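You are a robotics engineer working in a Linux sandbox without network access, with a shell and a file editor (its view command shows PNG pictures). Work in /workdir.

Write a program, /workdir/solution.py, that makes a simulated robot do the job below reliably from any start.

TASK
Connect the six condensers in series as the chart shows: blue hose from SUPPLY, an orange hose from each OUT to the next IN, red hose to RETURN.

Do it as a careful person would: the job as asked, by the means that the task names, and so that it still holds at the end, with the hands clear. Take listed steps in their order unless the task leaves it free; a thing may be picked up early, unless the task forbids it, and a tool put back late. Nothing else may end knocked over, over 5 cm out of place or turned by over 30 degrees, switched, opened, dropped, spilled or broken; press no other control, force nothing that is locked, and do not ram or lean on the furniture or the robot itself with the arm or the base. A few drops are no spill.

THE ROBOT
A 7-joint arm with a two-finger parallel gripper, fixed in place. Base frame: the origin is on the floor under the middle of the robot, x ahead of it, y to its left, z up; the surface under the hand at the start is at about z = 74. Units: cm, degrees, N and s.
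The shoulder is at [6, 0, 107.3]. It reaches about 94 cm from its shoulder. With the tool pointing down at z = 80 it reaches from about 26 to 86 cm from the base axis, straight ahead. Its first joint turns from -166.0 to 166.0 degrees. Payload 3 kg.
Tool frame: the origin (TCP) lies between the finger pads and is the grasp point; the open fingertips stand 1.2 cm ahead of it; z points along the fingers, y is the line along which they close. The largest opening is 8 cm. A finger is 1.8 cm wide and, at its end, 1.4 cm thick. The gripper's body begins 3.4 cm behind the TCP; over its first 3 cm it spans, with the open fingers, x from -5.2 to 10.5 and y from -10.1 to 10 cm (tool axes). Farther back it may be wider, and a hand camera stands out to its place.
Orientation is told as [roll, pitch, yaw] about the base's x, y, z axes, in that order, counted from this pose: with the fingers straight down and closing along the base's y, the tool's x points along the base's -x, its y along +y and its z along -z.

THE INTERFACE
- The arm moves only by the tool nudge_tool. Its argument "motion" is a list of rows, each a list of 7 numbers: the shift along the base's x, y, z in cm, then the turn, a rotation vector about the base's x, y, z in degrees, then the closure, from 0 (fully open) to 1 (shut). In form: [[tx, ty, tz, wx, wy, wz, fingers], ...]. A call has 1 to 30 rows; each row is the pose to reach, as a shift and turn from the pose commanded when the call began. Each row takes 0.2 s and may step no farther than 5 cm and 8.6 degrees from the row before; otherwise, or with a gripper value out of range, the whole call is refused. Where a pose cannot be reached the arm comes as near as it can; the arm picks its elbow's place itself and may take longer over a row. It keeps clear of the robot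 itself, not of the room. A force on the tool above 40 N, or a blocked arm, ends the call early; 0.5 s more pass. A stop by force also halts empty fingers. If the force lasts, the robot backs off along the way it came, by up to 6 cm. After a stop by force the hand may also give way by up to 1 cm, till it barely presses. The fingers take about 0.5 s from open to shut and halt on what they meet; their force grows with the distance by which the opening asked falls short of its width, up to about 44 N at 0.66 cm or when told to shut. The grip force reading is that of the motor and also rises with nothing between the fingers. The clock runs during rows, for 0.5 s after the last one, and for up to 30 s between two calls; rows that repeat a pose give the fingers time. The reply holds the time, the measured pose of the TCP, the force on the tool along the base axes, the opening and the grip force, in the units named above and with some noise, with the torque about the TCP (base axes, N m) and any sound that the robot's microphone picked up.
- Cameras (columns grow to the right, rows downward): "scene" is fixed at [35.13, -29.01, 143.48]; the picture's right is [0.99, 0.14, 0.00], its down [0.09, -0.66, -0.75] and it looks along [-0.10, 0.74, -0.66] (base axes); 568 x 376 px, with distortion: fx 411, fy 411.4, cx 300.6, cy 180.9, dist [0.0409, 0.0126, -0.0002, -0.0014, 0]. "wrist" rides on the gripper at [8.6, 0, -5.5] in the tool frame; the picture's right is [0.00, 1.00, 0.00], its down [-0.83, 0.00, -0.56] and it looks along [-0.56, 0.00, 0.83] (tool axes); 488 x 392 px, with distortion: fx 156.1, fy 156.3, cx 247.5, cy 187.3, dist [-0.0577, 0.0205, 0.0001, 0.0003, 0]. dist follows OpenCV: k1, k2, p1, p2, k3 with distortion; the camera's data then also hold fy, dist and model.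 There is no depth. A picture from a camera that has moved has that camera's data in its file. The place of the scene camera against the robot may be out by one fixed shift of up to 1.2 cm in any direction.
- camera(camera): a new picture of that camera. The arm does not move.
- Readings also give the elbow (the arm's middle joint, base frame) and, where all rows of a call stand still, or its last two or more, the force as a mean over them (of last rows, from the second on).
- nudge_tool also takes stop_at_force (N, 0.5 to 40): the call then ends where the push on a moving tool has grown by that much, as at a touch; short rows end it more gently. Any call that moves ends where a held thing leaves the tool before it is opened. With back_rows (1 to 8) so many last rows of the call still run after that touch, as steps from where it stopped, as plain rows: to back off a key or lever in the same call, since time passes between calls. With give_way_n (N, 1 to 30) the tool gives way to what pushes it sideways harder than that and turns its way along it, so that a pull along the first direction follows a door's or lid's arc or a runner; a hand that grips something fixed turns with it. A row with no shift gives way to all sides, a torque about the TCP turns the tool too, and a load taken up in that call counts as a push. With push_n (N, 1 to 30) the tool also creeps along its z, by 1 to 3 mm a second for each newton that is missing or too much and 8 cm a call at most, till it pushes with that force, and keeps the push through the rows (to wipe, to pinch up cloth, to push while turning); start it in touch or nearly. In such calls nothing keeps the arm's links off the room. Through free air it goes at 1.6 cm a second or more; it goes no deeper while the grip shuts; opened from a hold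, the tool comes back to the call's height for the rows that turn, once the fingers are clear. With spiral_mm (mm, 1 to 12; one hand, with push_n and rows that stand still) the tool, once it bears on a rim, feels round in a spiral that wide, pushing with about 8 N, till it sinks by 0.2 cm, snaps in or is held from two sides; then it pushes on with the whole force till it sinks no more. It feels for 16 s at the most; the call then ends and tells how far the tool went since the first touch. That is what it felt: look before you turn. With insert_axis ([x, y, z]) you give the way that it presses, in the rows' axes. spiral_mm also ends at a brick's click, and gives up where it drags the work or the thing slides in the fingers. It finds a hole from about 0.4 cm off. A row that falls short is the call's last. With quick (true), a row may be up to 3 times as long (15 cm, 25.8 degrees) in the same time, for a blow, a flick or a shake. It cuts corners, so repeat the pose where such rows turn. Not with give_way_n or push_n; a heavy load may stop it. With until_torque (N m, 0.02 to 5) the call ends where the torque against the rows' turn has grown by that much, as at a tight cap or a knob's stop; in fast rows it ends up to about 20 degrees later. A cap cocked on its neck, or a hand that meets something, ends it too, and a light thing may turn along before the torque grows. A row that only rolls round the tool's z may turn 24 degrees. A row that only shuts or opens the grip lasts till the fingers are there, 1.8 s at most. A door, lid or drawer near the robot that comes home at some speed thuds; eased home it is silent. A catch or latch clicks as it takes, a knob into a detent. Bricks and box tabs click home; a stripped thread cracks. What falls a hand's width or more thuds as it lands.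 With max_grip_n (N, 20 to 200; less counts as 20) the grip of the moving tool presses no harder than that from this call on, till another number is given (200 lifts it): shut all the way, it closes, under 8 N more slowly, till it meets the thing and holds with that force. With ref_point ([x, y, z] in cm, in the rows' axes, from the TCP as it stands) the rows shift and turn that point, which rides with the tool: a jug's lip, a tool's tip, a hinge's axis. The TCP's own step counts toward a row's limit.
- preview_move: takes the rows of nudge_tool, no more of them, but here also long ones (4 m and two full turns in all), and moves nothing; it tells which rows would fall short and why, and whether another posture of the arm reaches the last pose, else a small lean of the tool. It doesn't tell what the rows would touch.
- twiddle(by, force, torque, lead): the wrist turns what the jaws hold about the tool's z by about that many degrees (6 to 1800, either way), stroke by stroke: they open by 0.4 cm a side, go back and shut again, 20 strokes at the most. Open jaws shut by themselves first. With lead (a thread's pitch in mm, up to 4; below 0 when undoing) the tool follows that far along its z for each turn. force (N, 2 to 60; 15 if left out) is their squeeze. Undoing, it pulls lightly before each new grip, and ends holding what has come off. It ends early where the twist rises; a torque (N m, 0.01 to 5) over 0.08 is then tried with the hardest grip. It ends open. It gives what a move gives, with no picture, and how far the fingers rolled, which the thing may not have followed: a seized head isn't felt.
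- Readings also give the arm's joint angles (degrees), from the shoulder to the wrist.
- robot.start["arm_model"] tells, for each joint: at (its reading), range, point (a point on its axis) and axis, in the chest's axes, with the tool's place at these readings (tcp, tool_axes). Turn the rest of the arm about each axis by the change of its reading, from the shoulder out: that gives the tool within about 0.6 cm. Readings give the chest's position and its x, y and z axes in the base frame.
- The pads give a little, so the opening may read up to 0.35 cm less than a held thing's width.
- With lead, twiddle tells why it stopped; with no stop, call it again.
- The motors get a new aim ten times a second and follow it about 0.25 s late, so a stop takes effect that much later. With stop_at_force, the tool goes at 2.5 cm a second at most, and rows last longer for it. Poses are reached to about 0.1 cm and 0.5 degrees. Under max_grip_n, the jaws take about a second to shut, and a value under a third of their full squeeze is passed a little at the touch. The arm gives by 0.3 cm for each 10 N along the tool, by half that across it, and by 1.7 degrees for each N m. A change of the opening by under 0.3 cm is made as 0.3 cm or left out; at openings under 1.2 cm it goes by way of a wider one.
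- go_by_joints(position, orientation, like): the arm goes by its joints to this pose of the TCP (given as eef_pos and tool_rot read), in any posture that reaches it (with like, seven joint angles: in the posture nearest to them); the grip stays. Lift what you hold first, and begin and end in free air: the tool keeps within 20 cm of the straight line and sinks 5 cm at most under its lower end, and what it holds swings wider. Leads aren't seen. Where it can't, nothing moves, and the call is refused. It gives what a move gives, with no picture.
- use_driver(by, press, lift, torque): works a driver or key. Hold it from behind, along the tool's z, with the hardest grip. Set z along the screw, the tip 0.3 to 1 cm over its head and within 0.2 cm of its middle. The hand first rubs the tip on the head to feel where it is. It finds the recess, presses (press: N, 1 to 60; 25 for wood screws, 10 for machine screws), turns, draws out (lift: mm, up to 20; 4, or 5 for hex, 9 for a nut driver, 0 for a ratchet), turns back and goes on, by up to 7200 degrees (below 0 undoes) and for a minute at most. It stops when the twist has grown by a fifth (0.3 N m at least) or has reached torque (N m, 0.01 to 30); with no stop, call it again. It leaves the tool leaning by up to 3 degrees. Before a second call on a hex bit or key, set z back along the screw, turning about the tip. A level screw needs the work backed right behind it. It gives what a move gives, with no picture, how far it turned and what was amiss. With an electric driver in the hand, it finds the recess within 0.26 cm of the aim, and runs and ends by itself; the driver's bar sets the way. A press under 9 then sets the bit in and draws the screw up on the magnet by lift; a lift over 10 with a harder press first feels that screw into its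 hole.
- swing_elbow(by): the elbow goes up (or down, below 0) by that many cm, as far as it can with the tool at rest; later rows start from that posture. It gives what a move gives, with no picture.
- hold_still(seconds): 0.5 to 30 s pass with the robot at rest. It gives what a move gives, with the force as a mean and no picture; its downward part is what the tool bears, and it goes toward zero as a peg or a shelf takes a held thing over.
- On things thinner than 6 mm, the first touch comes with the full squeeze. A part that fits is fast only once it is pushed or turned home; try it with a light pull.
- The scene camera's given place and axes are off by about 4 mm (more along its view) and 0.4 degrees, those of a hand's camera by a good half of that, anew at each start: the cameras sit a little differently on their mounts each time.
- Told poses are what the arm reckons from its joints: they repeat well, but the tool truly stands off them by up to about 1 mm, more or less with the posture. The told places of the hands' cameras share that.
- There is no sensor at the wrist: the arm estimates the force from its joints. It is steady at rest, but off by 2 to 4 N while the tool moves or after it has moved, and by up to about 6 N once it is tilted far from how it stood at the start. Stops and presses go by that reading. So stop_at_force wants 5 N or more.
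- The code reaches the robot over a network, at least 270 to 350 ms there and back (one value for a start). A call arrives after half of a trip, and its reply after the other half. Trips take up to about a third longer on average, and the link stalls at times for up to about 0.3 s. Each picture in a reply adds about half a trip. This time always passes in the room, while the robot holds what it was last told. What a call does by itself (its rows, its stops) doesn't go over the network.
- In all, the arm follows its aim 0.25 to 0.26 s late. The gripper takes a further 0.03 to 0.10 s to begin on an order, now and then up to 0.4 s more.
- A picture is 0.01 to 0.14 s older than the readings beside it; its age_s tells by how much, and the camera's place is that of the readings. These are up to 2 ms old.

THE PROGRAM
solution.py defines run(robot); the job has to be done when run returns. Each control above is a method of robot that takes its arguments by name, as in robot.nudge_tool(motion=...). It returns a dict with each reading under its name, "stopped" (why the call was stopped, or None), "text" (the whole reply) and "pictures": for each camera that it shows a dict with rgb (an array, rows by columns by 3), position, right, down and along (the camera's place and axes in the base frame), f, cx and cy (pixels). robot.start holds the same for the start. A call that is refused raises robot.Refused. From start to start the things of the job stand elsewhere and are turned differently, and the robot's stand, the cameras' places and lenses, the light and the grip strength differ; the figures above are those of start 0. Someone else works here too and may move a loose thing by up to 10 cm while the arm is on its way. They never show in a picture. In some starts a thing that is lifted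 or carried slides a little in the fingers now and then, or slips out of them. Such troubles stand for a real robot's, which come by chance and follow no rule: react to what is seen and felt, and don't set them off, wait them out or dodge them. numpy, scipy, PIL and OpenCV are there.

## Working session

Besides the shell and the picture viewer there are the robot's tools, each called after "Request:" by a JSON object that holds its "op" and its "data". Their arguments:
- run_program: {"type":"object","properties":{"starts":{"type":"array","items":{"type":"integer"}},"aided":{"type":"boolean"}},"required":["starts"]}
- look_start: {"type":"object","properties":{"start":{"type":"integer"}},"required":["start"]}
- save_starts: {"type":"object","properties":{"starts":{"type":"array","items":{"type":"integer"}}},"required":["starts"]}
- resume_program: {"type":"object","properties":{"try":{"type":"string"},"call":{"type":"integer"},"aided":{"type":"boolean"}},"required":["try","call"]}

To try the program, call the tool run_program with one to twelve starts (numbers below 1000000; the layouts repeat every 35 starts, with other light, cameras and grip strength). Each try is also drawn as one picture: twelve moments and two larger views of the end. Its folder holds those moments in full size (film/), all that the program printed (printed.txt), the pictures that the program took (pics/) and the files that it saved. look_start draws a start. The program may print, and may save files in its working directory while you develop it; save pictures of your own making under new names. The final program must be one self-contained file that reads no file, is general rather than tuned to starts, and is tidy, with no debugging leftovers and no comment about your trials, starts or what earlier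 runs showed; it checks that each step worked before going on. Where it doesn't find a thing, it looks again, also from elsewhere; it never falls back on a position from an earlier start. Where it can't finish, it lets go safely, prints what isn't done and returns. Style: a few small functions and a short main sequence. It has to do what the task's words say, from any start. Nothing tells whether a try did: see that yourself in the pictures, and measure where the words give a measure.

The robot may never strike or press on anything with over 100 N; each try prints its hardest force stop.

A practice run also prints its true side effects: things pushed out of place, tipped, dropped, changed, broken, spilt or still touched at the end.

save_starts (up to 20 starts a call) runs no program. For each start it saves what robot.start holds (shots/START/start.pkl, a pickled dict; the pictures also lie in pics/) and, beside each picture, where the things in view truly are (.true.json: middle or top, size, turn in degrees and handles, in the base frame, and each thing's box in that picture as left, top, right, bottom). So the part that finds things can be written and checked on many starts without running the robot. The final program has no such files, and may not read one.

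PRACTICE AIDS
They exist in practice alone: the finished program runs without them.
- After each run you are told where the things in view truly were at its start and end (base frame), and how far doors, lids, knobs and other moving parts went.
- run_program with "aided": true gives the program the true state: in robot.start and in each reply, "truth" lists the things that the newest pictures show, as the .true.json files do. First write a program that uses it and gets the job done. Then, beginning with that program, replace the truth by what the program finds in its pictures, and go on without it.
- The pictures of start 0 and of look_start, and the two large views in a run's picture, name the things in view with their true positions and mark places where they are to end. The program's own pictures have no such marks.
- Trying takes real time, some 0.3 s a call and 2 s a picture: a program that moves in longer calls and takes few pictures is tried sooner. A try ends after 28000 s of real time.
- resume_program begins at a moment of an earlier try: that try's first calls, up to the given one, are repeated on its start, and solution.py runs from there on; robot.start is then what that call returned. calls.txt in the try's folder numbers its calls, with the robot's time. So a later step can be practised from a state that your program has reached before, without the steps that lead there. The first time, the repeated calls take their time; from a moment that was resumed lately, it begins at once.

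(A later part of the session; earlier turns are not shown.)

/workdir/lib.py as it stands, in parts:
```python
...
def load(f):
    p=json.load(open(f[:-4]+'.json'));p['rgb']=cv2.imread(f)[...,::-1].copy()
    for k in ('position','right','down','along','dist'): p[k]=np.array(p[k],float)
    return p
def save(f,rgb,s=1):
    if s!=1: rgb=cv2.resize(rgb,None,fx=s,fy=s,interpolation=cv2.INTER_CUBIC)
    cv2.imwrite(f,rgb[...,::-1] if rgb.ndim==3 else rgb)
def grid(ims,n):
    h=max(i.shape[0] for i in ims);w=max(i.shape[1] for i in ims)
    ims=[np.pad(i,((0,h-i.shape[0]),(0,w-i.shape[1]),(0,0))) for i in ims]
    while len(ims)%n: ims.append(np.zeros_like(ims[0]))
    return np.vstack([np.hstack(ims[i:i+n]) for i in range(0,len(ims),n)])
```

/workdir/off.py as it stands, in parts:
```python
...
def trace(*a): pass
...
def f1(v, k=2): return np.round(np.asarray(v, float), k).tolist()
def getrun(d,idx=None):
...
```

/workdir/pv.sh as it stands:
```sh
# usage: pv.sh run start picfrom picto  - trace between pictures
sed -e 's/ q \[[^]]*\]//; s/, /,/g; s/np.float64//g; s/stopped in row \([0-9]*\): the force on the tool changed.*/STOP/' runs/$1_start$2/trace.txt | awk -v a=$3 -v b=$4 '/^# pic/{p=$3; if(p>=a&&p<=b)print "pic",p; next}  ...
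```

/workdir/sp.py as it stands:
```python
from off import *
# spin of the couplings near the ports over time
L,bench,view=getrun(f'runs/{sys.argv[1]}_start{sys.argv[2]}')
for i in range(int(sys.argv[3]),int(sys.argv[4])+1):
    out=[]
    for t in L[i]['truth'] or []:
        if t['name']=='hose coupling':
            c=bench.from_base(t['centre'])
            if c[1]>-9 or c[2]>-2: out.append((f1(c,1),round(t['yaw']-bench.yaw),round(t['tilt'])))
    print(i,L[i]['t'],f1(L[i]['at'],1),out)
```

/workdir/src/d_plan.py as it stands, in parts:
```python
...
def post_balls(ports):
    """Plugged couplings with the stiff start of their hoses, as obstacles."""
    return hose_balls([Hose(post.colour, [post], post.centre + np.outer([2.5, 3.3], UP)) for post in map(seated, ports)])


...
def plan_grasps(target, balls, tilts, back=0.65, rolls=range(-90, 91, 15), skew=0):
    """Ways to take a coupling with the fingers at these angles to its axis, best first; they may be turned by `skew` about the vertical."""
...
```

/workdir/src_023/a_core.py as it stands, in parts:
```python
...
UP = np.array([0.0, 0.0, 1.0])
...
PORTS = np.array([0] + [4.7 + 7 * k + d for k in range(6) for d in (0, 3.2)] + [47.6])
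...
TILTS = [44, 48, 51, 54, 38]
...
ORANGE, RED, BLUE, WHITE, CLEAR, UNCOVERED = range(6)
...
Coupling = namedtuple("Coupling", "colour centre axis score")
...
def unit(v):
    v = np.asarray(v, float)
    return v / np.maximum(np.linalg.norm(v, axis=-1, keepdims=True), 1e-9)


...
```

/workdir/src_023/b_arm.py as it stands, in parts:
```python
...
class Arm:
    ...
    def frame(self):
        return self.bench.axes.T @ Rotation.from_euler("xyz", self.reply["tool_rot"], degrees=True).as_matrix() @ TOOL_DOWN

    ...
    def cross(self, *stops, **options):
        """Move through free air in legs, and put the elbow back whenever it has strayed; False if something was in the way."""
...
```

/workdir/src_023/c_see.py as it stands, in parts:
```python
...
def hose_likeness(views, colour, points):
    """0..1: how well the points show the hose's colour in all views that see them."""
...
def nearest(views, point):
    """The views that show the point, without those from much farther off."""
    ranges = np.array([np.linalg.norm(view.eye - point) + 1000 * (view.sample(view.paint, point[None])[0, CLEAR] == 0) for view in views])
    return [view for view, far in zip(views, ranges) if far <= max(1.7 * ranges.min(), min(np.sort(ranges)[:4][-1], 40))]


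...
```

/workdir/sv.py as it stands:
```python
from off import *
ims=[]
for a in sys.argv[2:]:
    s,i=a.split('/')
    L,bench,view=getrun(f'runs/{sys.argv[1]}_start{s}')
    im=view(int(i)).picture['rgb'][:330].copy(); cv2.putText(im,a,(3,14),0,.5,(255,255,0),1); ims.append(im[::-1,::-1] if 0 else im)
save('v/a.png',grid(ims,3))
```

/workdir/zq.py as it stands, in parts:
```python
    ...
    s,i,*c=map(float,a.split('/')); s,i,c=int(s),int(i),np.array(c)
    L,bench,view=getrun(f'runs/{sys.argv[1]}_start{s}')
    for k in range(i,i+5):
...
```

```bash
cd /workdir && cat > cq.py <<'E'
from off import *
ims=[]
for a in sys.argv[2:]:
    s,i,*c=map(float,a.split('/')); s,i=int(s),int(i)
    L,bench,view=getrun(f'runs/{sys.argv[1]}_start{s}')
    tr=open(f'runs/{sys.argv[1]}_start{s}/trace.txt').read().split('# pic %d '%i)[1].split('\n')[1]
    import re
    v=re.findall(r'\[.*?\]',tr); c,ax=np.array(eval(v[2])),np.array(eval(v[3]))
    V=[view(k) for k in range(i-6,i+1)]
    V=nearest(V[:-1],c)+V[-1:]
    ax[2]=0; ax=unit(ax); side=np.cross(ax,UP)*-1
    g=np.stack(np.meshgrid(np.arange(-3,7,.1),np.arange(-3,11,.1),np.arange(0,6,.1),indexing='ij'),-1)
    P=(c*[1,1,0]+[0,0,-4.8]-g[...,:1]*side-g[...,1:2]*ax+g[...,2:]*UP).astype(np.float32)
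    l=hose_likeness(V,ORANGE,P.reshape(-1,3)).reshape(g.shape[:3])
    m=l>.7
    top=np.where(m.any(2),(m*g[...,2]).sum(2)/np.maximum(m.sum(2),1),-1)
    im=cv2.applyColorMap((np.clip(top/3.5,0,1)*255).astype(np.uint8),cv2.COLORMAP_JET)[...,::-1]*(top>=0)[...,None]
    sd=(np.clip(l.max(0).T[::-1]*1.5-.5,0,1)*255).astype(np.uint8)[...,None].repeat(3,2)
    im=cv2.resize(np.vstack([im,sd]).astype(np.uint8),None,fx=2.5,fy=2.5,interpolation=0)
    cv2.circle(im,(75,75),5,(255,255,255),1)
    for h in range(6): cv2.line(im,(0,400-25*h),(12,400-25*h),(0,255,0),1)
    cv2.line(im,(int(75+.67*25),400),(int(75+(.67+3/1.376)*25),400-75),(255,0,0),1)
    cv2.putText(im,a,(3,14),0,.5,(255,255,0),1); ims.append(im)
save('v/a.png',grid(ims,4))
E
python cq.py 023 20/49 20/70 20/94 22/61 22/79 11/42 8/66 13/55 18/48 9/48 10/65 12/68
```

```text
(no output)
```

View /workdir/v/a.png

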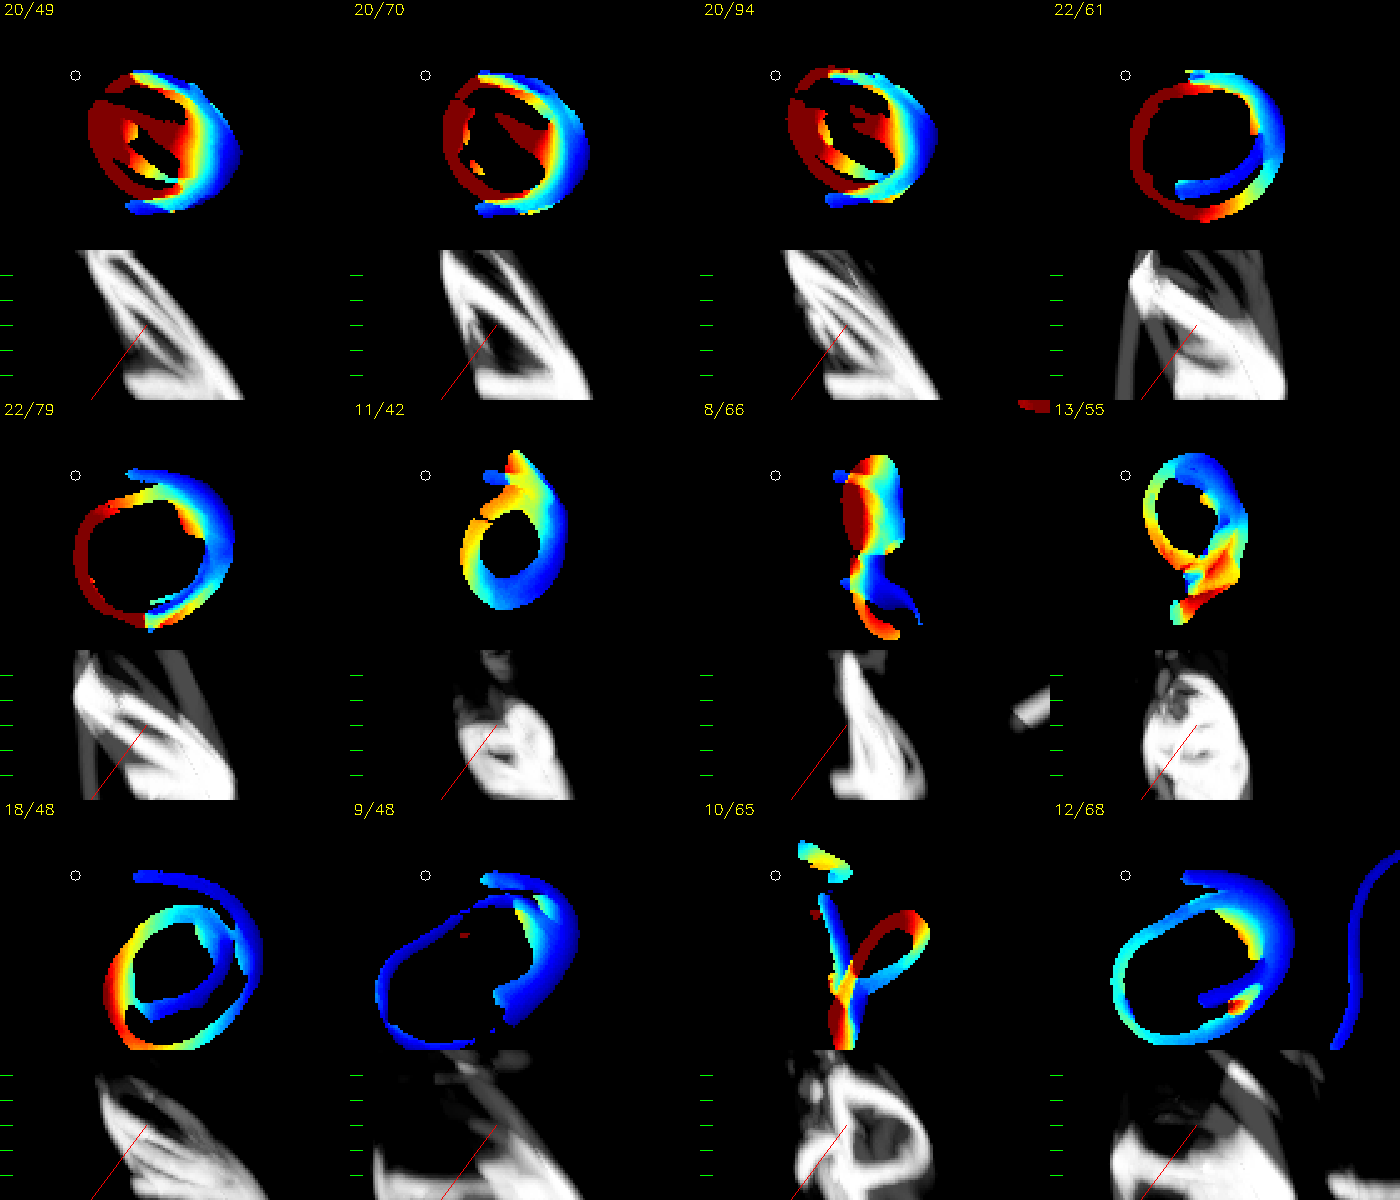

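```bash
cd /workdir && W=150 sh pv.sh 023 11 49 51 | head -24; python sp.py 023 11 49 52; python sv.py 023 11/46 11/47 11/50 11/51 9/52 9/56 9/57 13/60 13/63 13/64 10/70 10/72
```

```text
pic 49
# grasp (0.0,[14.35,-4.08,1.27],[0.0,0.49,-0.87],[-0.01,0.97,-0.25],2.6,False)
t 532.9 [14.44,-10.77,3.05] e 0.09 0.1 F [-1,4,1] g 2.63 0  
t 534.5 [14.36,-7.02,2.06] e 0.05 0.2 F [1,1,2] g 2.63 0  
pic 50
# close [14.35,-3.97,0.57] [0.03,-0.25,-0.97] -> [14.36,-4.03,0.58] [0.03,-0.22,-0.98] [14.36,-4.14,0.49] 0.7
t 536.5 [14.39,-5.99,1.61] e 0.09 0.2 F [1,2,1] g 2.63 0  
t 538.0 [14.37,-4.68,1.44] e 0.08 0.1 F [1,3,1] g 2.63 0  
t 539.2 [14.33,-4.19,1.29] e 0.04 0.1 F [1,1,2] g 2.63 0  
t 541.3 [14.36,-4.18,1.29] e 0.04 0.1 F [1,1,2] g 1.26 16  
t 542.3 [14.36,-4.18,1.29] e 0.00 0.1 F [1,1,2] g 1.18 41  
# held [0.24,0.0,0.69] [0.69,-0.0,0.72]
t 543.6 [14.32,-4.18,4.0] e 0.04 0.1 F [-1,4,0] g 1.18 43  
t 546.2 [8.12,-0.44,4.51] e 0.31 0.8 F [8,-4,-1] g 1.18 42  
pic 51
# in hand [0.24,0.0,0.69] [0.69,-0.0,0.72] -> [0.08,-0.18,0.62] 43.79 1.1
t 548.1 [7.76,-0.27,4.02] e 0.53 0.7 F [7,-3,9] g 1.18 43  
t 550.0 [7.64,-0.32,3.55] e 0.55 0.8 F [6,1,19] g 1.18 43  
t 551.6 [7.56,-0.48,4.39] e 0.98 1.2 F [4,1,0] g 1.18 43  
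t 555.0 [9.58,-7.92,3.89] e 0.10 0.3 F [0,2,1] g 1.18 42 pop 
49 522.9 [15.7, -10.5, 13.0] [([-0.2, -0.0, 0.9], -4, 1), ([4.4, -0.0, 0.9], -2, 1), ([14.1, -3.9, 0.4], 126, 12), ([11.4, -0.0, 1.0], 142, 1)]
50 534.5 [14.4, -7.0, 2.1] [([-0.2, -0.0, 0.9], -4, 1), ([4.4, -0.0, 0.9], -2, 1), ([14.1, -3.9, 0.4], 126, 12), ([11.4, -0.0, 1.0], 142, 1)]
51 546.2 [8.1, -0.4, 4.5] [([-0.2, -0.0, 0.9], -4, 1), ([4.4, -0.0, 0.9], -2, 1), ([8.1, -0.0, 3.8], 128, 1), ([11.0, 0.4, 1.0], 144, 19)]
52 555.0 [9.6, -7.9, 3.9] [([-0.2, -0.0, 0.9], -4, 1), ([4.4, -0.0, 0.9], -2, 1), ([9.6, -7.9, 3.1], 133, 31), ([10.3, -5.7, -1.0], 117, 28)]
```

View /workdir/v/a.png

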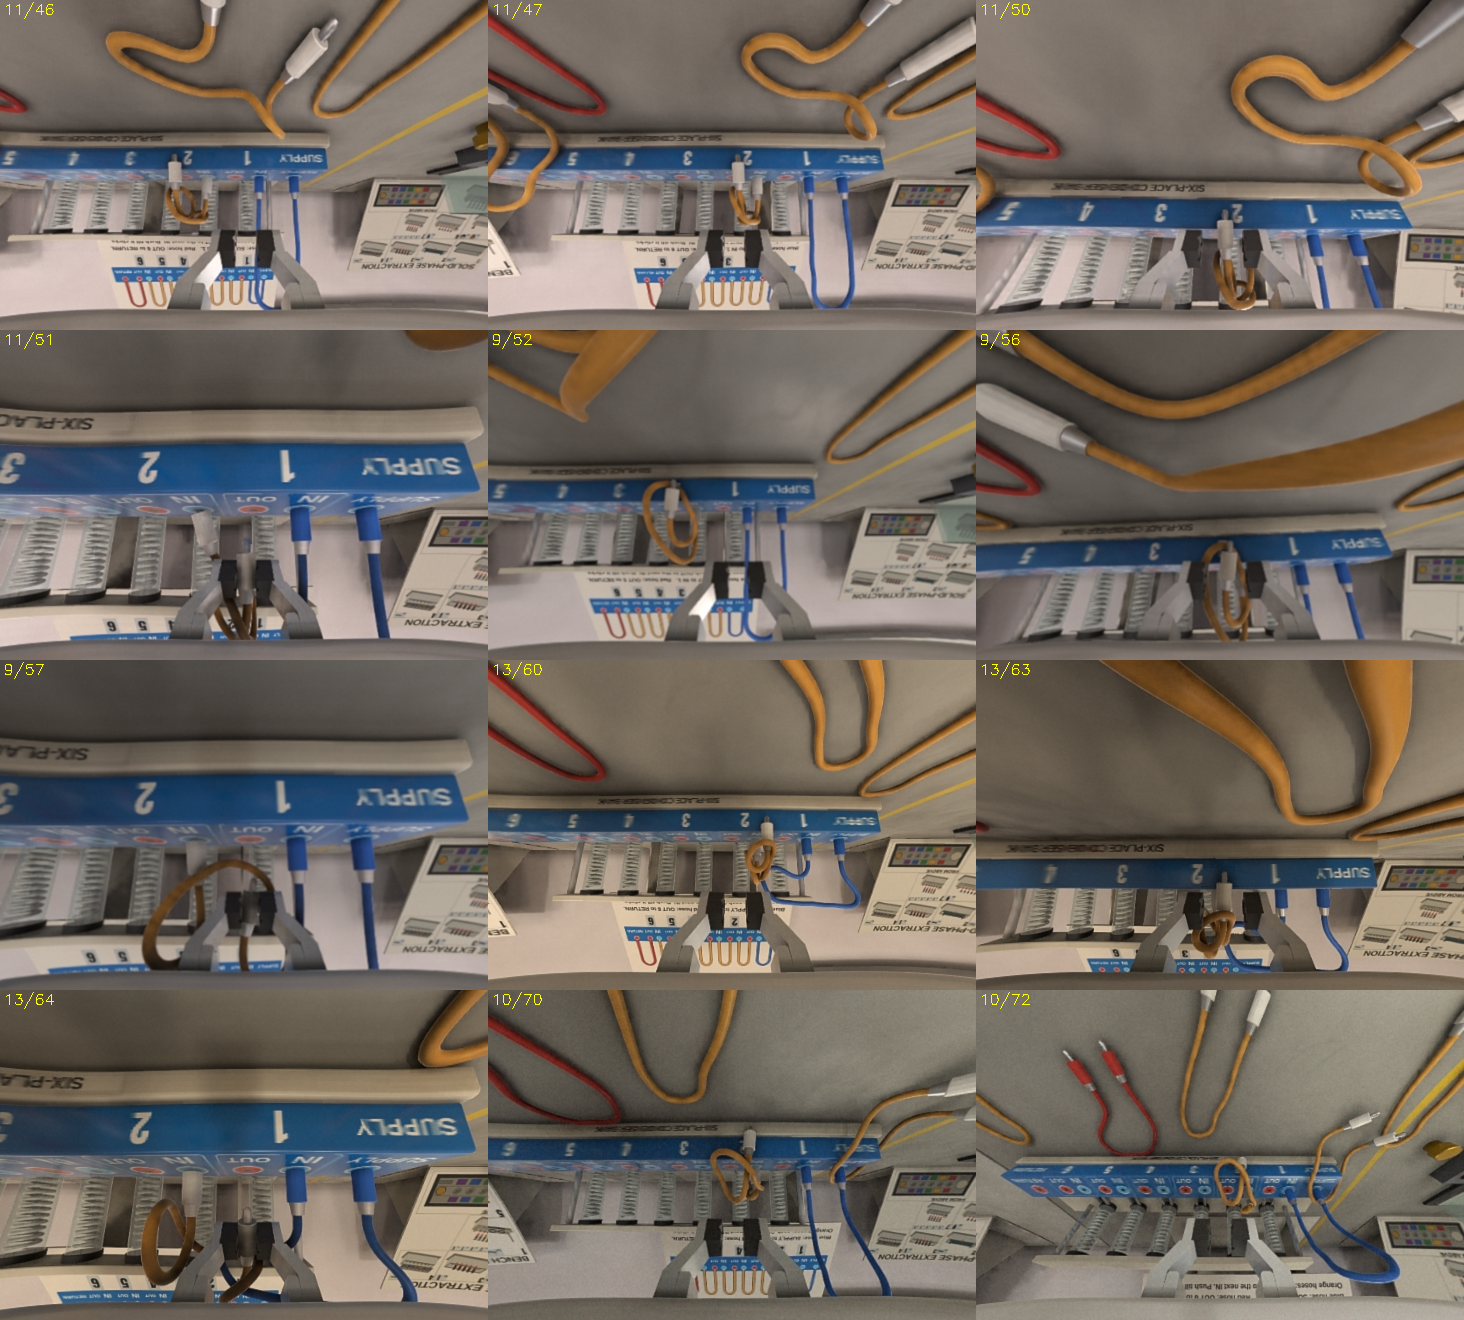

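```bash
cd /workdir && W=130 SKIP='^t \|^# found\|^# cand' sh pv.sh 023 13 63 65 ; python sp.py 023 13 63 66;  W=130 SKIP='^t \|^# found' sh pv.sh 023 10 71 73; W=130 sh pv.sh 023 10 39 41 | head -70; python sp.py 023 10 39 42
```

```text
pic 63
# close [10.89,-4.13,0.45] [-0.01,0.03,-1.0] -> [10.84,-4.08,0.43] [0.01,-0.03,-1.0] [10.8,-4.2,0.5] 0.56
# held [0.3,-0.0,0.62] [0.7,-0.0,0.72]
pic 64
# in hand [0.3,-0.0,0.62] [0.7,-0.0,0.72] -> [0.06,-0.04,0.35] 44.14 1.1
# poke [0.0,0.0,0.0] [0.07,0.03,-0.16]
# poke [0.0,-0.3,0.0] [0.01,-0.33,-0.01]
# poke [0.0,0.3,0.0] [0.0,0.36,-0.19]
# poke [0.15,0.0,0.0] [0.15,-0.01,0.11]
# poke [0.0,0.6,0.0] [0.01,0.66,-0.02]
# poke [0.0,-0.6,0.0] [0.02,-0.65,-0.08]
# poke [0.0,0.9,0.0] [0.02,0.93,-0.02]
# poke [0.0,1.2,0.0] [-0.04,1.14,-0.03]
# poke [0.0,-0.9,0.0] [0.01,-0.86,-0.04]
# poke [-0.3,0.0,0.0] [-0.28,-0.02,0.01]
pic 65
63 678.4 [10.9, -7.4, 1.0] [([0.0, 0.1, 0.9], 3, 1), ([4.6, 0.1, 0.9], -5, 1), ([10.9, -3.9, 0.3], 74, 2), ([11.6, 0.1, 1.0], 85, 2)]
64 690.2 [7.9, -0.2, 4.6] [([0.0, 0.1, 0.9], 3, 1), ([4.6, 0.1, 0.9], -4, 1), ([8.0, 0.4, 4.2], 57, 20), ([11.6, 0.2, 1.0], 87, 4)]
65 765.2 [9.6, -7.9, 3.6] [([0.0, 0.1, 0.9], 3, 2), ([4.6, 0.1, 1.0], 2, 3), ([9.7, -7.6, 2.9], 45, 53), ([11.6, 0.1, 1.0], 79, 4)]
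66 770.7 [7.8, -0.3, 4.3] [([0.0, 0.1, 0.9], 3, 2), ([4.6, 0.1, 1.0], 2, 3), ([7.9, 0.3, 3.9], 57, 21), ([11.6, 0.1, 1.0], 79, 2)]
pic 71
pic 72
# candidate [0.9,-4.4,-1.8] [-0.1,0.1,-1.0] 0.8 -0.81 True
# grasp None
pic 73
pic 39
# close [2.81,-4.59,-2.84] [-0.2,-0.03,-0.98] -> [2.78,-4.61,-2.82] [-0.19,-0.04,-0.98] [2.74,-4.75,-2.84] 0.83
t 371.7 [2.66,-6.9,-2.01] e 0.06 0.2 F [3,0,-4] g 2.56 0  
t 373.2 [2.63,-5.71,-2.02] e 0.09 0.1 F [2,-2,-3] g 2.56 1  
t 375.0 [2.66,-5.56,-1.98] e 0.46 0.0 F [2,-4,-1] g 2.56 0  STOP
t 377.0 [2.68,-5.6,-1.97] e 0.05 0.3 F [4,-5,0] g 1.2 17  
t 378.1 [2.72,-5.58,-1.99] e 0.05 0.5 F [4,-5,-1] g 1.12 43  
# held [-0.31,-0.0,1.25] [0.63,0.0,0.78]
pic 40
# in hand [-0.31,-0.0,1.25] [0.63,0.0,0.78] -> [-0.51,0.18,1.17] 48.43 1.03
t 380.4 [2.68,-5.55,3.96] e 0.06 0.2 F [3,-1,-4] g 1.12 43  
t 382.7 [4.93,-1.19,4.44] e 0.06 0.5 F [2,1,-4] g 1.12 43  
pic 41
# in hand [-0.51,0.18,1.17] [0.75,-0.0,0.66] -> [-0.55,0.15,1.23] 48.02 1.1
t 384.6 [4.8,-1.33,3.37] e 0.06 0.4 F [2,1,0] g 1.12 43  
t 386.1 [4.84,-1.32,2.92] e 0.02 0.2 F [3,1,-1] g 1.12 43  
t 389.1 [4.87,-1.34,2.1] e 0.30 0.3 F [3,-1,5] g 1.12 43  
# poke [0.0,0.0,0.0] [0.03,-0.02,-0.3]
t 391.7 [4.81,-1.32,1.91] e 0.81 0.7 F [5,-3,15] g 1.12 43  
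t 393.9 [4.8,-1.32,1.88] e 1.33 0.9 F [7,-5,25] g 1.12 43  
t 395.3 [4.79,-1.3,1.93] e 0.20 0.2 F [4,0,3] g 1.12 43  
# EV regrip
t 397.6 [4.8,-1.3,2.01] e 0.08 0.1 F [4,0,-1] g 1.72 0  
t 399.2 [4.7,-0.68,2.07] e 0.33 0.6 F [3,-1,-3] g 1.72 0  
t 401.1 [4.8,-0.64,2.11] e 0.11 0.3 F [3,0,-3] g 1.2 17  
t 402.2 [4.8,-0.64,2.12] e 0.01 0.0 F [3,0,-3] g 1.16 43  
t 405.3 [4.8,-0.69,1.93] e 0.91 0.6 F [6,-2,14] g 1.16 43  
t 407.1 [4.8,-0.69,1.89] e 1.22 0.8 F [7,-4,22] g 1.16 42  
t 408.8 [4.77,-0.81,1.84] e 1.32 0.6 F [10,-4,22] g 1.16 44  
t 410.6 [4.75,-0.49,1.94] e 1.30 0.7 F [9,-5,21] g 1.16 42  
t 412.7 [4.76,-0.78,1.8] e 1.34 0.7 F [9,-4,24] g 1.16 43  
t 414.2 [4.75,-0.76,1.89] e 0.24 0.2 F [5,1,2] g 1.16 43  
# EV regrip
t 416.3 [4.75,-0.79,1.97] e 0.08 0.0 F [2,2,-4] g 1.76 0  
t 417.7 [4.7,-0.64,2.16] e 0.24 0.4 F [2,-1,-3] g 1.76 0  
t 418.9 [4.75,-0.6,2.08] e 0.10 0.2 F [4,0,-3] g 1.2 16  
t 420.0 [4.75,-0.6,2.09] e 0.01 0.2 F [5,0,-3] g 1.16 43  
t 423.1 [4.76,-0.62,1.94] e 0.95 0.6 F [9,-3,16] g 1.16 42  
t 424.9 [4.75,-0.63,1.9] e 1.26 0.8 F [10,-4,22] g 1.16 43  
t 426.6 [4.75,-0.78,1.79] e 1.29 0.7 F [10,-4,22] g 1.16 43  
t 428.4 [4.75,-0.5,1.86] e 1.23 0.7 F [12,-6,23] g 1.16 43  
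t 430.3 [4.76,-0.76,1.75] e 1.29 0.6 F [10,-3,24] g 1.16 43  
t 431.8 [4.75,-0.75,1.84] e 0.24 0.5 F [6,0,4] g 1.16 43  
t 433.4 [4.7,-0.81,3.39] e 0.26 0.3 F [2,2,-5] g 1.16 43  
t 436.9 [2.31,-8.03,3.89] e 0.04 0.1 F [2,-2,1] g 1.16 43  
39 369.7 [2.5, -8.2, -2.0] [([0.1, -0.3, 0.9], -18, 6), ([2.9, -4.7, -3.1], -25, 12)]
40 378.1 [2.7, -5.6, -2.0] [([0.1, -0.3, 0.9], -18, 6), ([2.7, -4.5, -2.9], -3, 13)]
41 382.7 [4.9, -1.2, 4.4] [([0.1, -0.2, 0.9], -19, 4), ([4.9, 0.0, 3.8], 3, 2), ([5.7, -10.9, -1.7], 5, 110)]
42 436.9 [2.3, -8.0, 3.9] [([0.1, -0.2, 1.0], -18, 3), ([2.3, -7.9, 2.9], 5, 40), ([4.9, -11.3, -0.4], 6, 122)]
```

```bash
cd /workdir && W=170 sh pv.sh 023 9 56 58 | head -60; python sp.py 023 9 56 60;  W=150 sh pv.sh 023 9 63 72 | grep -v "^t .* F \[-\?[0-3],-\?[0-3],-\?[0-3]\] g [0-9.]* 0 *$" | head -70
```

```text
pic 56
# close [12.79,-5.39,0.48] [-0.12,-0.23,-0.97] -> [12.77,-5.41,0.49] [-0.14,-0.25,-0.96] [12.77,-5.64,0.49] 0.71
t 570.5 [12.73,-7.3,1.62] e 0.05 0.2 F [1,1,-1] g 2.61 0  
t 572.0 [12.76,-6.02,1.39] e 0.09 0.1 F [1,2,-2] g 2.61 0  
t 573.3 [12.75,-5.58,1.15] e 0.09 0.0 F [1,1,-2] g 2.61 0  
t 575.0 [12.77,-5.59,1.15] e 0.02 0.0 F [1,0,-2] g 1.16 17  
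t 576.5 [12.77,-5.6,1.14] e 0.01 0.0 F [1,0,-2] g 1.12 36  
# held [0.15,-0.0,0.67] [0.7,0.0,0.72]
t 577.8 [12.82,-5.56,4.05] e 0.08 0.1 F [1,2,-2] g 1.12 36  
t 580.3 [7.86,-0.42,4.65] e 0.09 0.5 F [2,1,-1] g 1.09 36  
pic 57
# in hand [0.15,-0.0,0.67] [0.7,0.0,0.72] -> [0.08,-0.06,0.58] 44.87 1.1
t 582.2 [7.85,-0.37,3.45] e 0.04 0.5 F [2,0,2] g 1.09 36  
t 583.7 [7.84,-0.41,2.99] e 0.02 0.2 F [2,1,2] g 1.09 36  
t 586.8 [7.78,-0.37,1.97] e 0.11 0.5 F [2,0,4] g 1.09 36  
# poke [0.0,0.0,0.0] [-0.06,0.03,-0.51]
t 589.3 [7.72,-0.45,1.9] e 0.73 1.0 F [2,-2,16] g 1.09 36  
t 591.0 [7.8,-0.36,2.53] e 0.07 0.6 F [1,1,1] g 1.09 36  
t 592.5 [7.86,-0.61,2.58] e 0.09 0.2 F [2,2,0] g 1.09 36  
t 595.6 [7.85,-0.77,1.94] e 0.47 0.2 F [4,1,7] g 1.09 36  
# poke [0.0,-0.3,0.0] [0.01,-0.37,-0.14]
t 597.1 [7.88,-0.75,2.52] e 0.08 0.2 F [3,3,-1] g 1.06 36  
t 598.7 [7.81,-0.15,2.48] e 0.06 0.4 F [2,0,-1] g 1.06 36  
t 601.8 [7.8,-0.11,1.92] e 0.55 0.5 F [4,-2,10] g 1.06 36  
# poke [0.0,0.3,0.0] [-0.04,0.29,-0.05]
t 603.3 [7.82,-0.1,2.38] e 0.07 0.2 F [2,2,-1] g 1.06 36  
t 604.8 [8.05,-0.34,2.49] e 0.09 0.3 F [2,3,-2] g 1.06 36  
t 607.9 [7.92,-0.43,1.86] e 0.52 0.6 F [3,-1,9] g 1.06 36  
# poke [0.15,0.0,0.0] [0.08,-0.03,-0.09]
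t 609.3 [8.01,-0.42,2.4] e 0.03 0.2 F [3,1,-1] g 1.06 36  
t 611.0 [7.78,0.19,2.39] e 0.07 0.3 F [3,-2,2] g 1.06 36  
t 614.1 [7.83,0.15,1.63] e 0.35 0.5 F [3,-3,9] g 1.06 36  
# poke [0.0,0.6,0.0] [-0.02,0.54,-0.26]
t 616.8 [7.84,0.2,1.39] e 0.80 0.7 F [4,-3,19] g 0.0 18  stopped in row 8: the held thing left the tool; the commanded pose is now the measured one
t 619.0 [7.75,0.31,1.4] e 0.58 0.3 F [4,-2,12] g 0.0 18  
t 620.4 [7.73,0.4,1.4] e 0.18 0.1 F [4,-2,4] g 0.0 18  
t 622.1 [7.75,0.35,2.97] e 0.24 0.3 F [2,-1,0] g 0.0 18  
t 625.5 [9.71,-7.93,3.81] e 0.05 0.2 F [1,2,0] g 0.0 17  
pic 58
t 628.0 [9.81,-9.33,4.51] e 0.07 0.1 F [3,2,1] g 0.0 18  
t 630.9 [7.79,-0.36,4.49] e 0.05 0.1 F [2,1,-1] g 0.0 18  
56 568.4 [12.8, -8.4, 1.9] [([-0.1, -0.0, 0.8], -11, 1), ([4.6, -0.1, 0.8], -10, 0), ([12.7, -5.3, 0.2], 129, 15), ([11.6, -0.1, 0.9], 120, 3)]
57 580.3 [7.9, -0.4, 4.6] [([-0.1, -0.0, 0.8], -11, 1), ([4.6, -0.1, 0.8], -10, 0), ([7.8, 1.2, 4.3], 180, 11), ([11.5, 0.1, 0.9], 122, 7)]
58 625.5 [9.7, -7.9, 3.8] [([-0.1, -0.0, 0.8], -11, 1), ([4.6, -0.1, 0.8], -10, 0), ([9.5, 1.6, 1.4], 150, 65), ([11.6, 0.1, 0.9], 122, 4)]
59 630.9 [7.8, -0.4, 4.5] [([-0.1, -0.0, 0.8], -11, 1), ([4.6, -0.1, 0.8], -10, 0), ([9.5, 1.6, 1.4], 150, 65), ([11.6, 0.1, 0.9], 122, 4)]
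60 638.4 [-1.2, -10.5, 7.5] [([-0.1, -0.0, 0.8], -11, 1), ([4.6, -0.1, 0.8], -10, 0), ([9.5, 1.4, 1.5], 152, 67), ([11.6, 0.1, 0.9], 122, 3)]
pic 63
pic 64
# EV unplug
# EV J-63>-60
t 668.8 [11.66,-0.28,1.83] e 0.09 0.1 F [-1,1,-2] g 2.64 1  
t 674.6 [11.42,-0.33,1.8] e 0.24 0.6 F [-5,3,-2] g 1.65 21  
t 679.1 [11.64,-0.24,10.76] e 0.24 0.5 F [1,2,-3] g 1.52 36 pop 
t 681.5 [11.71,-14.06,11.95] e 0.11 0.1 F [2,1,0] g 1.52 36  
t 685.6 [6.76,-13.28,2.45] e 0.08 0.1 F [1,-1,2] g 1.52 36  
t 688.1 [6.76,-14.42,0.29] e 4.34 0.1 F [1,0,4] g 1.52 36  STOP
pic 65
pic 66
pic 67
pic 68
pic 69
pic 70
# choices [(13.92,False,[48.0,-17.0,-4.0]),(12.62,True,[48.0,-17.0,-4.0]),(12.27,True,[44.0,-15.0,-4.0]),(13.53,False,[39.0,-19.0,-4.0]),(12.25,True,[
# grasp (0.87,[7.56,-13.72,-2.77],[-0.42,-0.15,-0.9],[0.13,0.22,-0.97],2.0,True)
pic 71
# close [7.14,-13.85,-3.79] [-0.83,-0.51,-0.23] -> [7.19,-13.81,-3.75] [-0.83,-0.51,-0.22] [7.17,-13.81,-3.65] 0.87
t 746.1 [7.56,-13.71,-1.94] e 0.23 0.1 F [0,1,4] g 2.05 1  
t 748.8 [7.67,-13.67,-2.58] e 0.65 0.3 F [0,0,2] g 2.01 0  STOP
# touch -0.15
t 751.6 [7.64,-13.72,-2.5] e 0.07 0.1 F [1,1,1] g 1.16 18  
t 752.7 [7.65,-13.72,-2.51] e 0.02 0.0 F [1,0,1] g 1.12 36  
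# held [-0.16,0.0,1.32] [0.78,-0.0,0.63]
pic 72
# in hand [-0.16,0.0,1.32] [0.78,-0.0,0.63] -> [0.06,0.05,1.5] 51.79 1.03
# EV p2
t 755.2 [7.6,-13.67,5.92] e 0.11 0.0 F [0,1,0] g 1.12 36  
t 757.3 [7.6,-14.45,9.95] e 0.07 0.5 F [1,2,-2] g 1.12 36  
t 759.4 [7.41,-15.16,14.0] e 0.09 0.2 F [1,1,-2] g 1.12 36  
# EV J-63>-60
t 761.1 [7.47,-15.12,13.99] e 0.03 0.2 F [1,2,-1] g 1.12 35  
t 762.4 [10.28,-13.18,13.98] e 0.06 0.4 F [2,1,-1] g 1.12 37  
t 765.8 [10.21,-3.08,4.14] e 0.09 0.2 F [1,1,0] g 1.12 36  
t 767.9 [7.81,-1.18,4.27] e 0.11 0.1 F [2,0,0] g 1.12 36  
```

```bash
cd /workdir && cat > t21.py <<'E'
from off import *
t=Coupling(ORANGE,np.array([PORTS[3]+.9,-4.4,-1.8]),unit([-0.1,0.1,-1]),.8)
for g in plan_grasps(t,post_balls({0,1,3}),TILTS)[:24:3]: print(f1(g.cost),f1(g.point),f1(g.frame[:,2]),g.opening)
for d in sorted(glob.glob('runs/023_*')):
    L=pickle.load(open(d+'/log.pkl','rb'))
    names={}
    for l in L:
        for t in l['truth'] or []:
            if 'hose' not in t['name']: names.setdefault(t['name'],[]).append(t.get('centre') or t.get('top'))
    print(d,{k:f1(np.ptp(np.array(v),axis=0),1) for k,v in names.items()})
E
python t21.py
```

```text
0.71 [12.58, -5.01, -1.21] [0.02, 0.69, -0.72] 2.6
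0.81 [12.24, -4.99, -1.19] [0.02, 0.69, -0.72] 2.4
0.91 [13.13, -5.22, -1.24] [-0.14, 0.68, -0.72] 2.4
runs/023_start0 {}
runs/023_start1 {}
runs/023_start10 {}
runs/023_start11 {}
runs/023_start12 {}
runs/023_start13 {}
runs/023_start18 {}
runs/023_start20 {}
runs/023_start22 {}
runs/023_start4 {}
runs/023_start8 {}
runs/023_start9 {}
```

```bash
cd /workdir && python - <<'E'
import pickle,re
for s in (8,18):
    d=f'runs/023_start{s}'
    L=pickle.load(open(d+'/log.pkl','rb'))
    W=[int(l.split()[4]) for l in open(d+'/trace.txt') if l.startswith('# pic')]
    print([(i,W[i]-W[i-1],round(L[i]['t']-L[i-1]['t'])) for i in range(1,len(L))])
E
W=130 SKIP='^t \|^# found\|^# cand\|poke' sh pv.sh 023 13 65 67;  grep -A12 "pic 72 " runs/023_start10/trace.txt | cut -c1-200 | grep -v found
```

```text
[(1, 4, 3), (2, 6, 3), (3, 45, 11), (4, 4, 3), (5, 5, 3), (6, 5, 3), (7, 13, 7), (8, 4, 3), (9, 3, 2), (10, 4, 2), (11, 5, 3), (12, 3, 2), (13, 178, 64), (14, 6, 3), (15, 5, 3), (16, 6, 5), (17, 4, 3), (18, 4, 3), (19, 104, 37), (20, 19, 11), (21, 33, 14), (22, 70, 27), (23, 4, 2), (24, 4, 2), (25, 5, 2), (26, 6, 3), (27, 27, 15), (28, 38, 15), (29, 38, 23), (30, 3, 3), (31, 3, 3), (32, 5, 4), (33, 3, 3), (34, 4, 3), (35, 89, 47), (36, 3, 3), (37, 3, 2), (38, 3, 2), (39, 3, 3), (40, 3, 3), (41, 98, 35), (42, 22, 11), (43, 34, 15), (44, 61, 23), (45, 5, 2), (46, 3, 2), (47, 4, 2), (48, 5, 3), (49, 20, 13), (50, 16, 9), (51, 19, 6), (52, 29, 9), (53, 15, 6), (54, 93, 45), (55, 6, 3), (56, 3, 3), (57, 4, 2), (58, 3, 3), (59, 4, 3), (60, 85, 58), (61, 3, 3), (62, 4, 3), (63, 3, 2), (64, 3, 3), (65, 3, 3), (66, 61, 32), (67, 38, 12), (68, 44, 16), (69, 158, 56), (70, 3, 3), (71, 3, 2), (72, 3, 2), (73, 4, 3), (74, 22, 15), (75, 22, 14), (76, 3, 2), (77, 3, 2), (78, 3, 2), (79, 3, 3),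 (80, 21, 15), (81, 32, 12), (82, 57, 25), (83, 4, 3), (84, 3, 3), (85, 5, 4), (86, 4, 3), (87, 3, 3), (88, 40, 26), (89, 19, 12), (90, 40, 15), (91, 69, 24), (92, 3, 2), (93, 3, 2), (94, 4, 2), (95, 4, 3), (96, 20, 12), (97, 42, 13), (98, 83, 28)]
[(1, 6, 3), (2, 4, 3), (3, 43, 12), (4, 5, 3), (5, 6, 3), (6, 6, 3), (7, 11, 6), (8, 6, 2), (9, 4, 2), (10, 4, 2), (11, 6, 2), (12, 4, 2), (13, 171, 59), (14, 4, 2), (15, 4, 2), (16, 6, 2), (17, 4, 2), (18, 5, 3), (19, 115, 55), (20, 3, 2), (21, 4, 2), (22, 4, 3), (23, 4, 2), (24, 4, 3), (25, 89, 35), (26, 23, 11), (27, 42, 14), (28, 60, 22), (29, 5, 2), (30, 5, 2), (31, 4, 2), (32, 5, 3), (33, 27, 14), (34, 23, 8), (35, 13, 4), (36, 48, 23), (37, 3, 2), (38, 3, 2), (39, 3, 2), (40, 3, 2), (41, 4, 2), (42, 92, 52), (43, 3, 2), (44, 3, 2), (45, 4, 2), (46, 3, 2), (47, 4, 3), (48, 90, 36), (49, 22, 11), (50, 37, 14), (51, 180, 54), (52, 4, 2), (53, 3, 2), (54, 3, 2), (55, 4, 3), (56, 23, 14), (57, 45, 15), (58, 65, 24), (59, 3, 2), (60, 4, 2), (61, 4, 2), (62, 3, 2), (63, 3, 2), (64, 50, 32), (65, 9, 10), (66, 4, 3), (67, 3, 2), (68, 3, 2), (69, 4, 2), (70, 3, 2), (71, 46, 26), (72, 16, 11), (73, 41, 16), (74, 61, 23), (75, 2, 2), (76, 4, 2), (77, 3, 2), (78, 4, 2), (79, 21, 13), (80, 11, 7), (81, 17, 4), (82, 28, 8), (83, 17, 5), (84, 119, 39), (85, 3, 2), (86, 3, 2), (87, 3, 2), (88, 4, 2), (89, 3, 2), (90, 45, 27), (91, 10, 10), (92, 3, 2), (93, 3, 2), (94, 3, 2), (95, 3, 2), (96, 3, 2), (97, 48, 28), (98, 20, 11), (99, 40, 16), (100, 57, 25), (101, 4, 2), (102, 4, 2), (103, 4, 2), (104, 4, 3), (105, 25, 14)]
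pic 65
pic 66
# in hand [0.06,-0.04,0.35] [0.7,-0.0,0.72] -> [-0.09,-0.04,0.44] 63.38 2.04
pic 67
# pic 72 wall 1880
# candidate [0.9, -4.4, -1.8] [-0.1, 0.1, -1.0] 0.8 -0.81 True
# grasp None
t 833.2 [15.8, -13.01, 13.01] e 0.03 0.2 F [3, -2, 0] g 1.32 0 q [2, 55, 78, 116, -72, 62, 68]  
t 835.1 [-1.22, -13.0, 12.0] e 0.02 0.6 F [3, 1, -2] g 1.32 0 q [32, 52, 64, 109, -108, 59, 106]  
```

```bash
cd /workdir && W=150 sh pv.sh 023 1 126 128 | tail -32; python sp.py 023 1 126 128; python sv.py 023 1/124 1/126 1/127 1/128 10/7 10/8 10/13 10/14 10/20 10/33 0/13 0/27
```

```text
t 1068.1 [19.27,-0.61,3.75] e 0.09 0.2 F [-1,-2,0] g 1.16 35  
t 1069.5 [19.16,-0.62,3.31] e 0.07 0.2 F [0,-2,0] g 1.16 35  
t 1072.5 [19.16,-0.72,2.55] e 0.37 0.3 F [-1,-3,9] g 1.16 35  
# poke [0.0,0.0,0.0] [-0.05,-0.07,-0.24]
t 1075.0 [19.15,-0.72,2.26] e 0.77 0.4 F [0,-4,19] g 1.16 35  
t 1077.2 [19.18,-0.73,1.91] e 0.97 0.7 F [1,-2,24] g 1.16 35 snap 
t 1078.5 [19.16,-0.72,1.92] e 0.16 0.6 F [0,0,7] g 1.16 35  
t 1080.6 [19.15,-0.72,2.01] e 0.09 0.5 F [0,-1,2] g 1.97 0  
t 1082.4 [18.9,-0.88,1.91] e 0.30 0.5 F [1,-6,10] g 1.96 0  
t 1083.8 [18.77,-0.79,1.94] e 0.16 0.4 F [-1,-5,10] g 1.22 19  
t 1085.6 [19.02,-0.54,1.91] e 0.19 0.5 F [-4,-6,15] g 1.22 18  
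t 1087.6 [19.02,-0.54,1.96] e 0.05 0.3 F [-1,-3,2] g 2.01 0  
t 1089.4 [19.04,-0.79,1.86] e 0.26 0.7 F [1,-10,17] g 2.02 0  
t 1091.0 [18.85,-0.78,1.9] e 0.20 0.2 F [-1,-10,17] g 1.22 20  
t 1092.8 [18.98,-0.42,1.88] e 0.20 0.5 F [-6,-6,20] g 1.21 21  
t 1095.1 [18.96,-0.46,1.96] e 0.09 0.8 F [0,-3,1] g 2.02 0  
t 1096.9 [19.13,-0.9,1.87] e 0.40 1.3 F [3,-16,27] g 2.02 0  
t 1098.5 [18.83,-0.92,1.86] e 0.30 0.3 F [-2,-15,27] g 1.21 19  
t 1100.3 [18.9,-0.32,1.83] e 0.29 1.0 F [-10,-10,28] g 1.21 19  
t 1103.0 [18.94,-0.42,1.95] e 0.16 0.5 F [0,-2,1] g 1.99 0  
t 1104.8 [19.22,-0.84,1.84] e 0.42 1.5 F [3,-17,33] g 2.0 0  
t 1106.2 [18.9,-0.83,1.84] e 0.31 0.4 F [-3,-16,32] g 1.23 19  
t 1108.0 [18.87,-0.25,1.79] e 0.35 1.4 F [-12,-10,33] g 1.23 19  
t 1109.4 [19.13,-0.02,1.81] e 0.35 0.5 F [-8,-5,35] g 2.02 3  
t 1110.8 [19.51,0.27,1.86] e 0.35 0.3 F [-8,-8,26] g 3.04 4  
t 1112.2 [19.51,0.27,1.86] e 0.00 0.0 F [-8,-8,26] g 3.04 4  
t 1114.4 [25.11,-5.57,1.99] e 1.19 2.2 F [-1,-2,-1] g 2.92 0  
t 1116.0 [25.19,-13.01,12.02] e 0.08 0.1 F [-1,-3,0] g 1.32 0  
t 1118.9 [4.85,-12.92,11.96] e 0.10 0.3 F [-1,-1,1] g 1.32 0  
t 1120.8 [4.75,-10.46,7.45] e 0.08 0.5 F [1,-3,0] g 1.32 0  
t 1122.0 [4.79,-10.58,7.55] e 0.10 0.2 F [1,-1,0] g 1.32 0  
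pic 128
126 1048.7 [-2.4, -23.2, -2.9] [([-0.1, -0.2, 0.9], 6, 0), ([11.7, 0.7, 1.8], 14, 10)]
127 1066.5 [19.3, -0.5, 3.9] [([-0.1, -0.2, 0.9], 6, 0), ([4.6, -0.1, 1.0], 9, 3), ([15.3, -4.8, 0.0], -14, 67), ([18.7, 0.1, 2.9], 0, 1), ([7.8, -0.1, 1.0], -4, 2), ([11.7, 0.7, 1.8], 14, 10)]
128 1122.0 [4.8, -10.6, 7.5] [([-0.1, -0.2, 0.9], 6, 0), ([4.6, -0.1, 1.0], 9, 3), ([17.2, -6.7, -2.4], -9, 48), ([18.7, -0.2, 1.1], 57, 2), ([7.8, -0.1, 1.0], -5, 1), ([10.5, 3.0, -1.0], 18, 17)]
```

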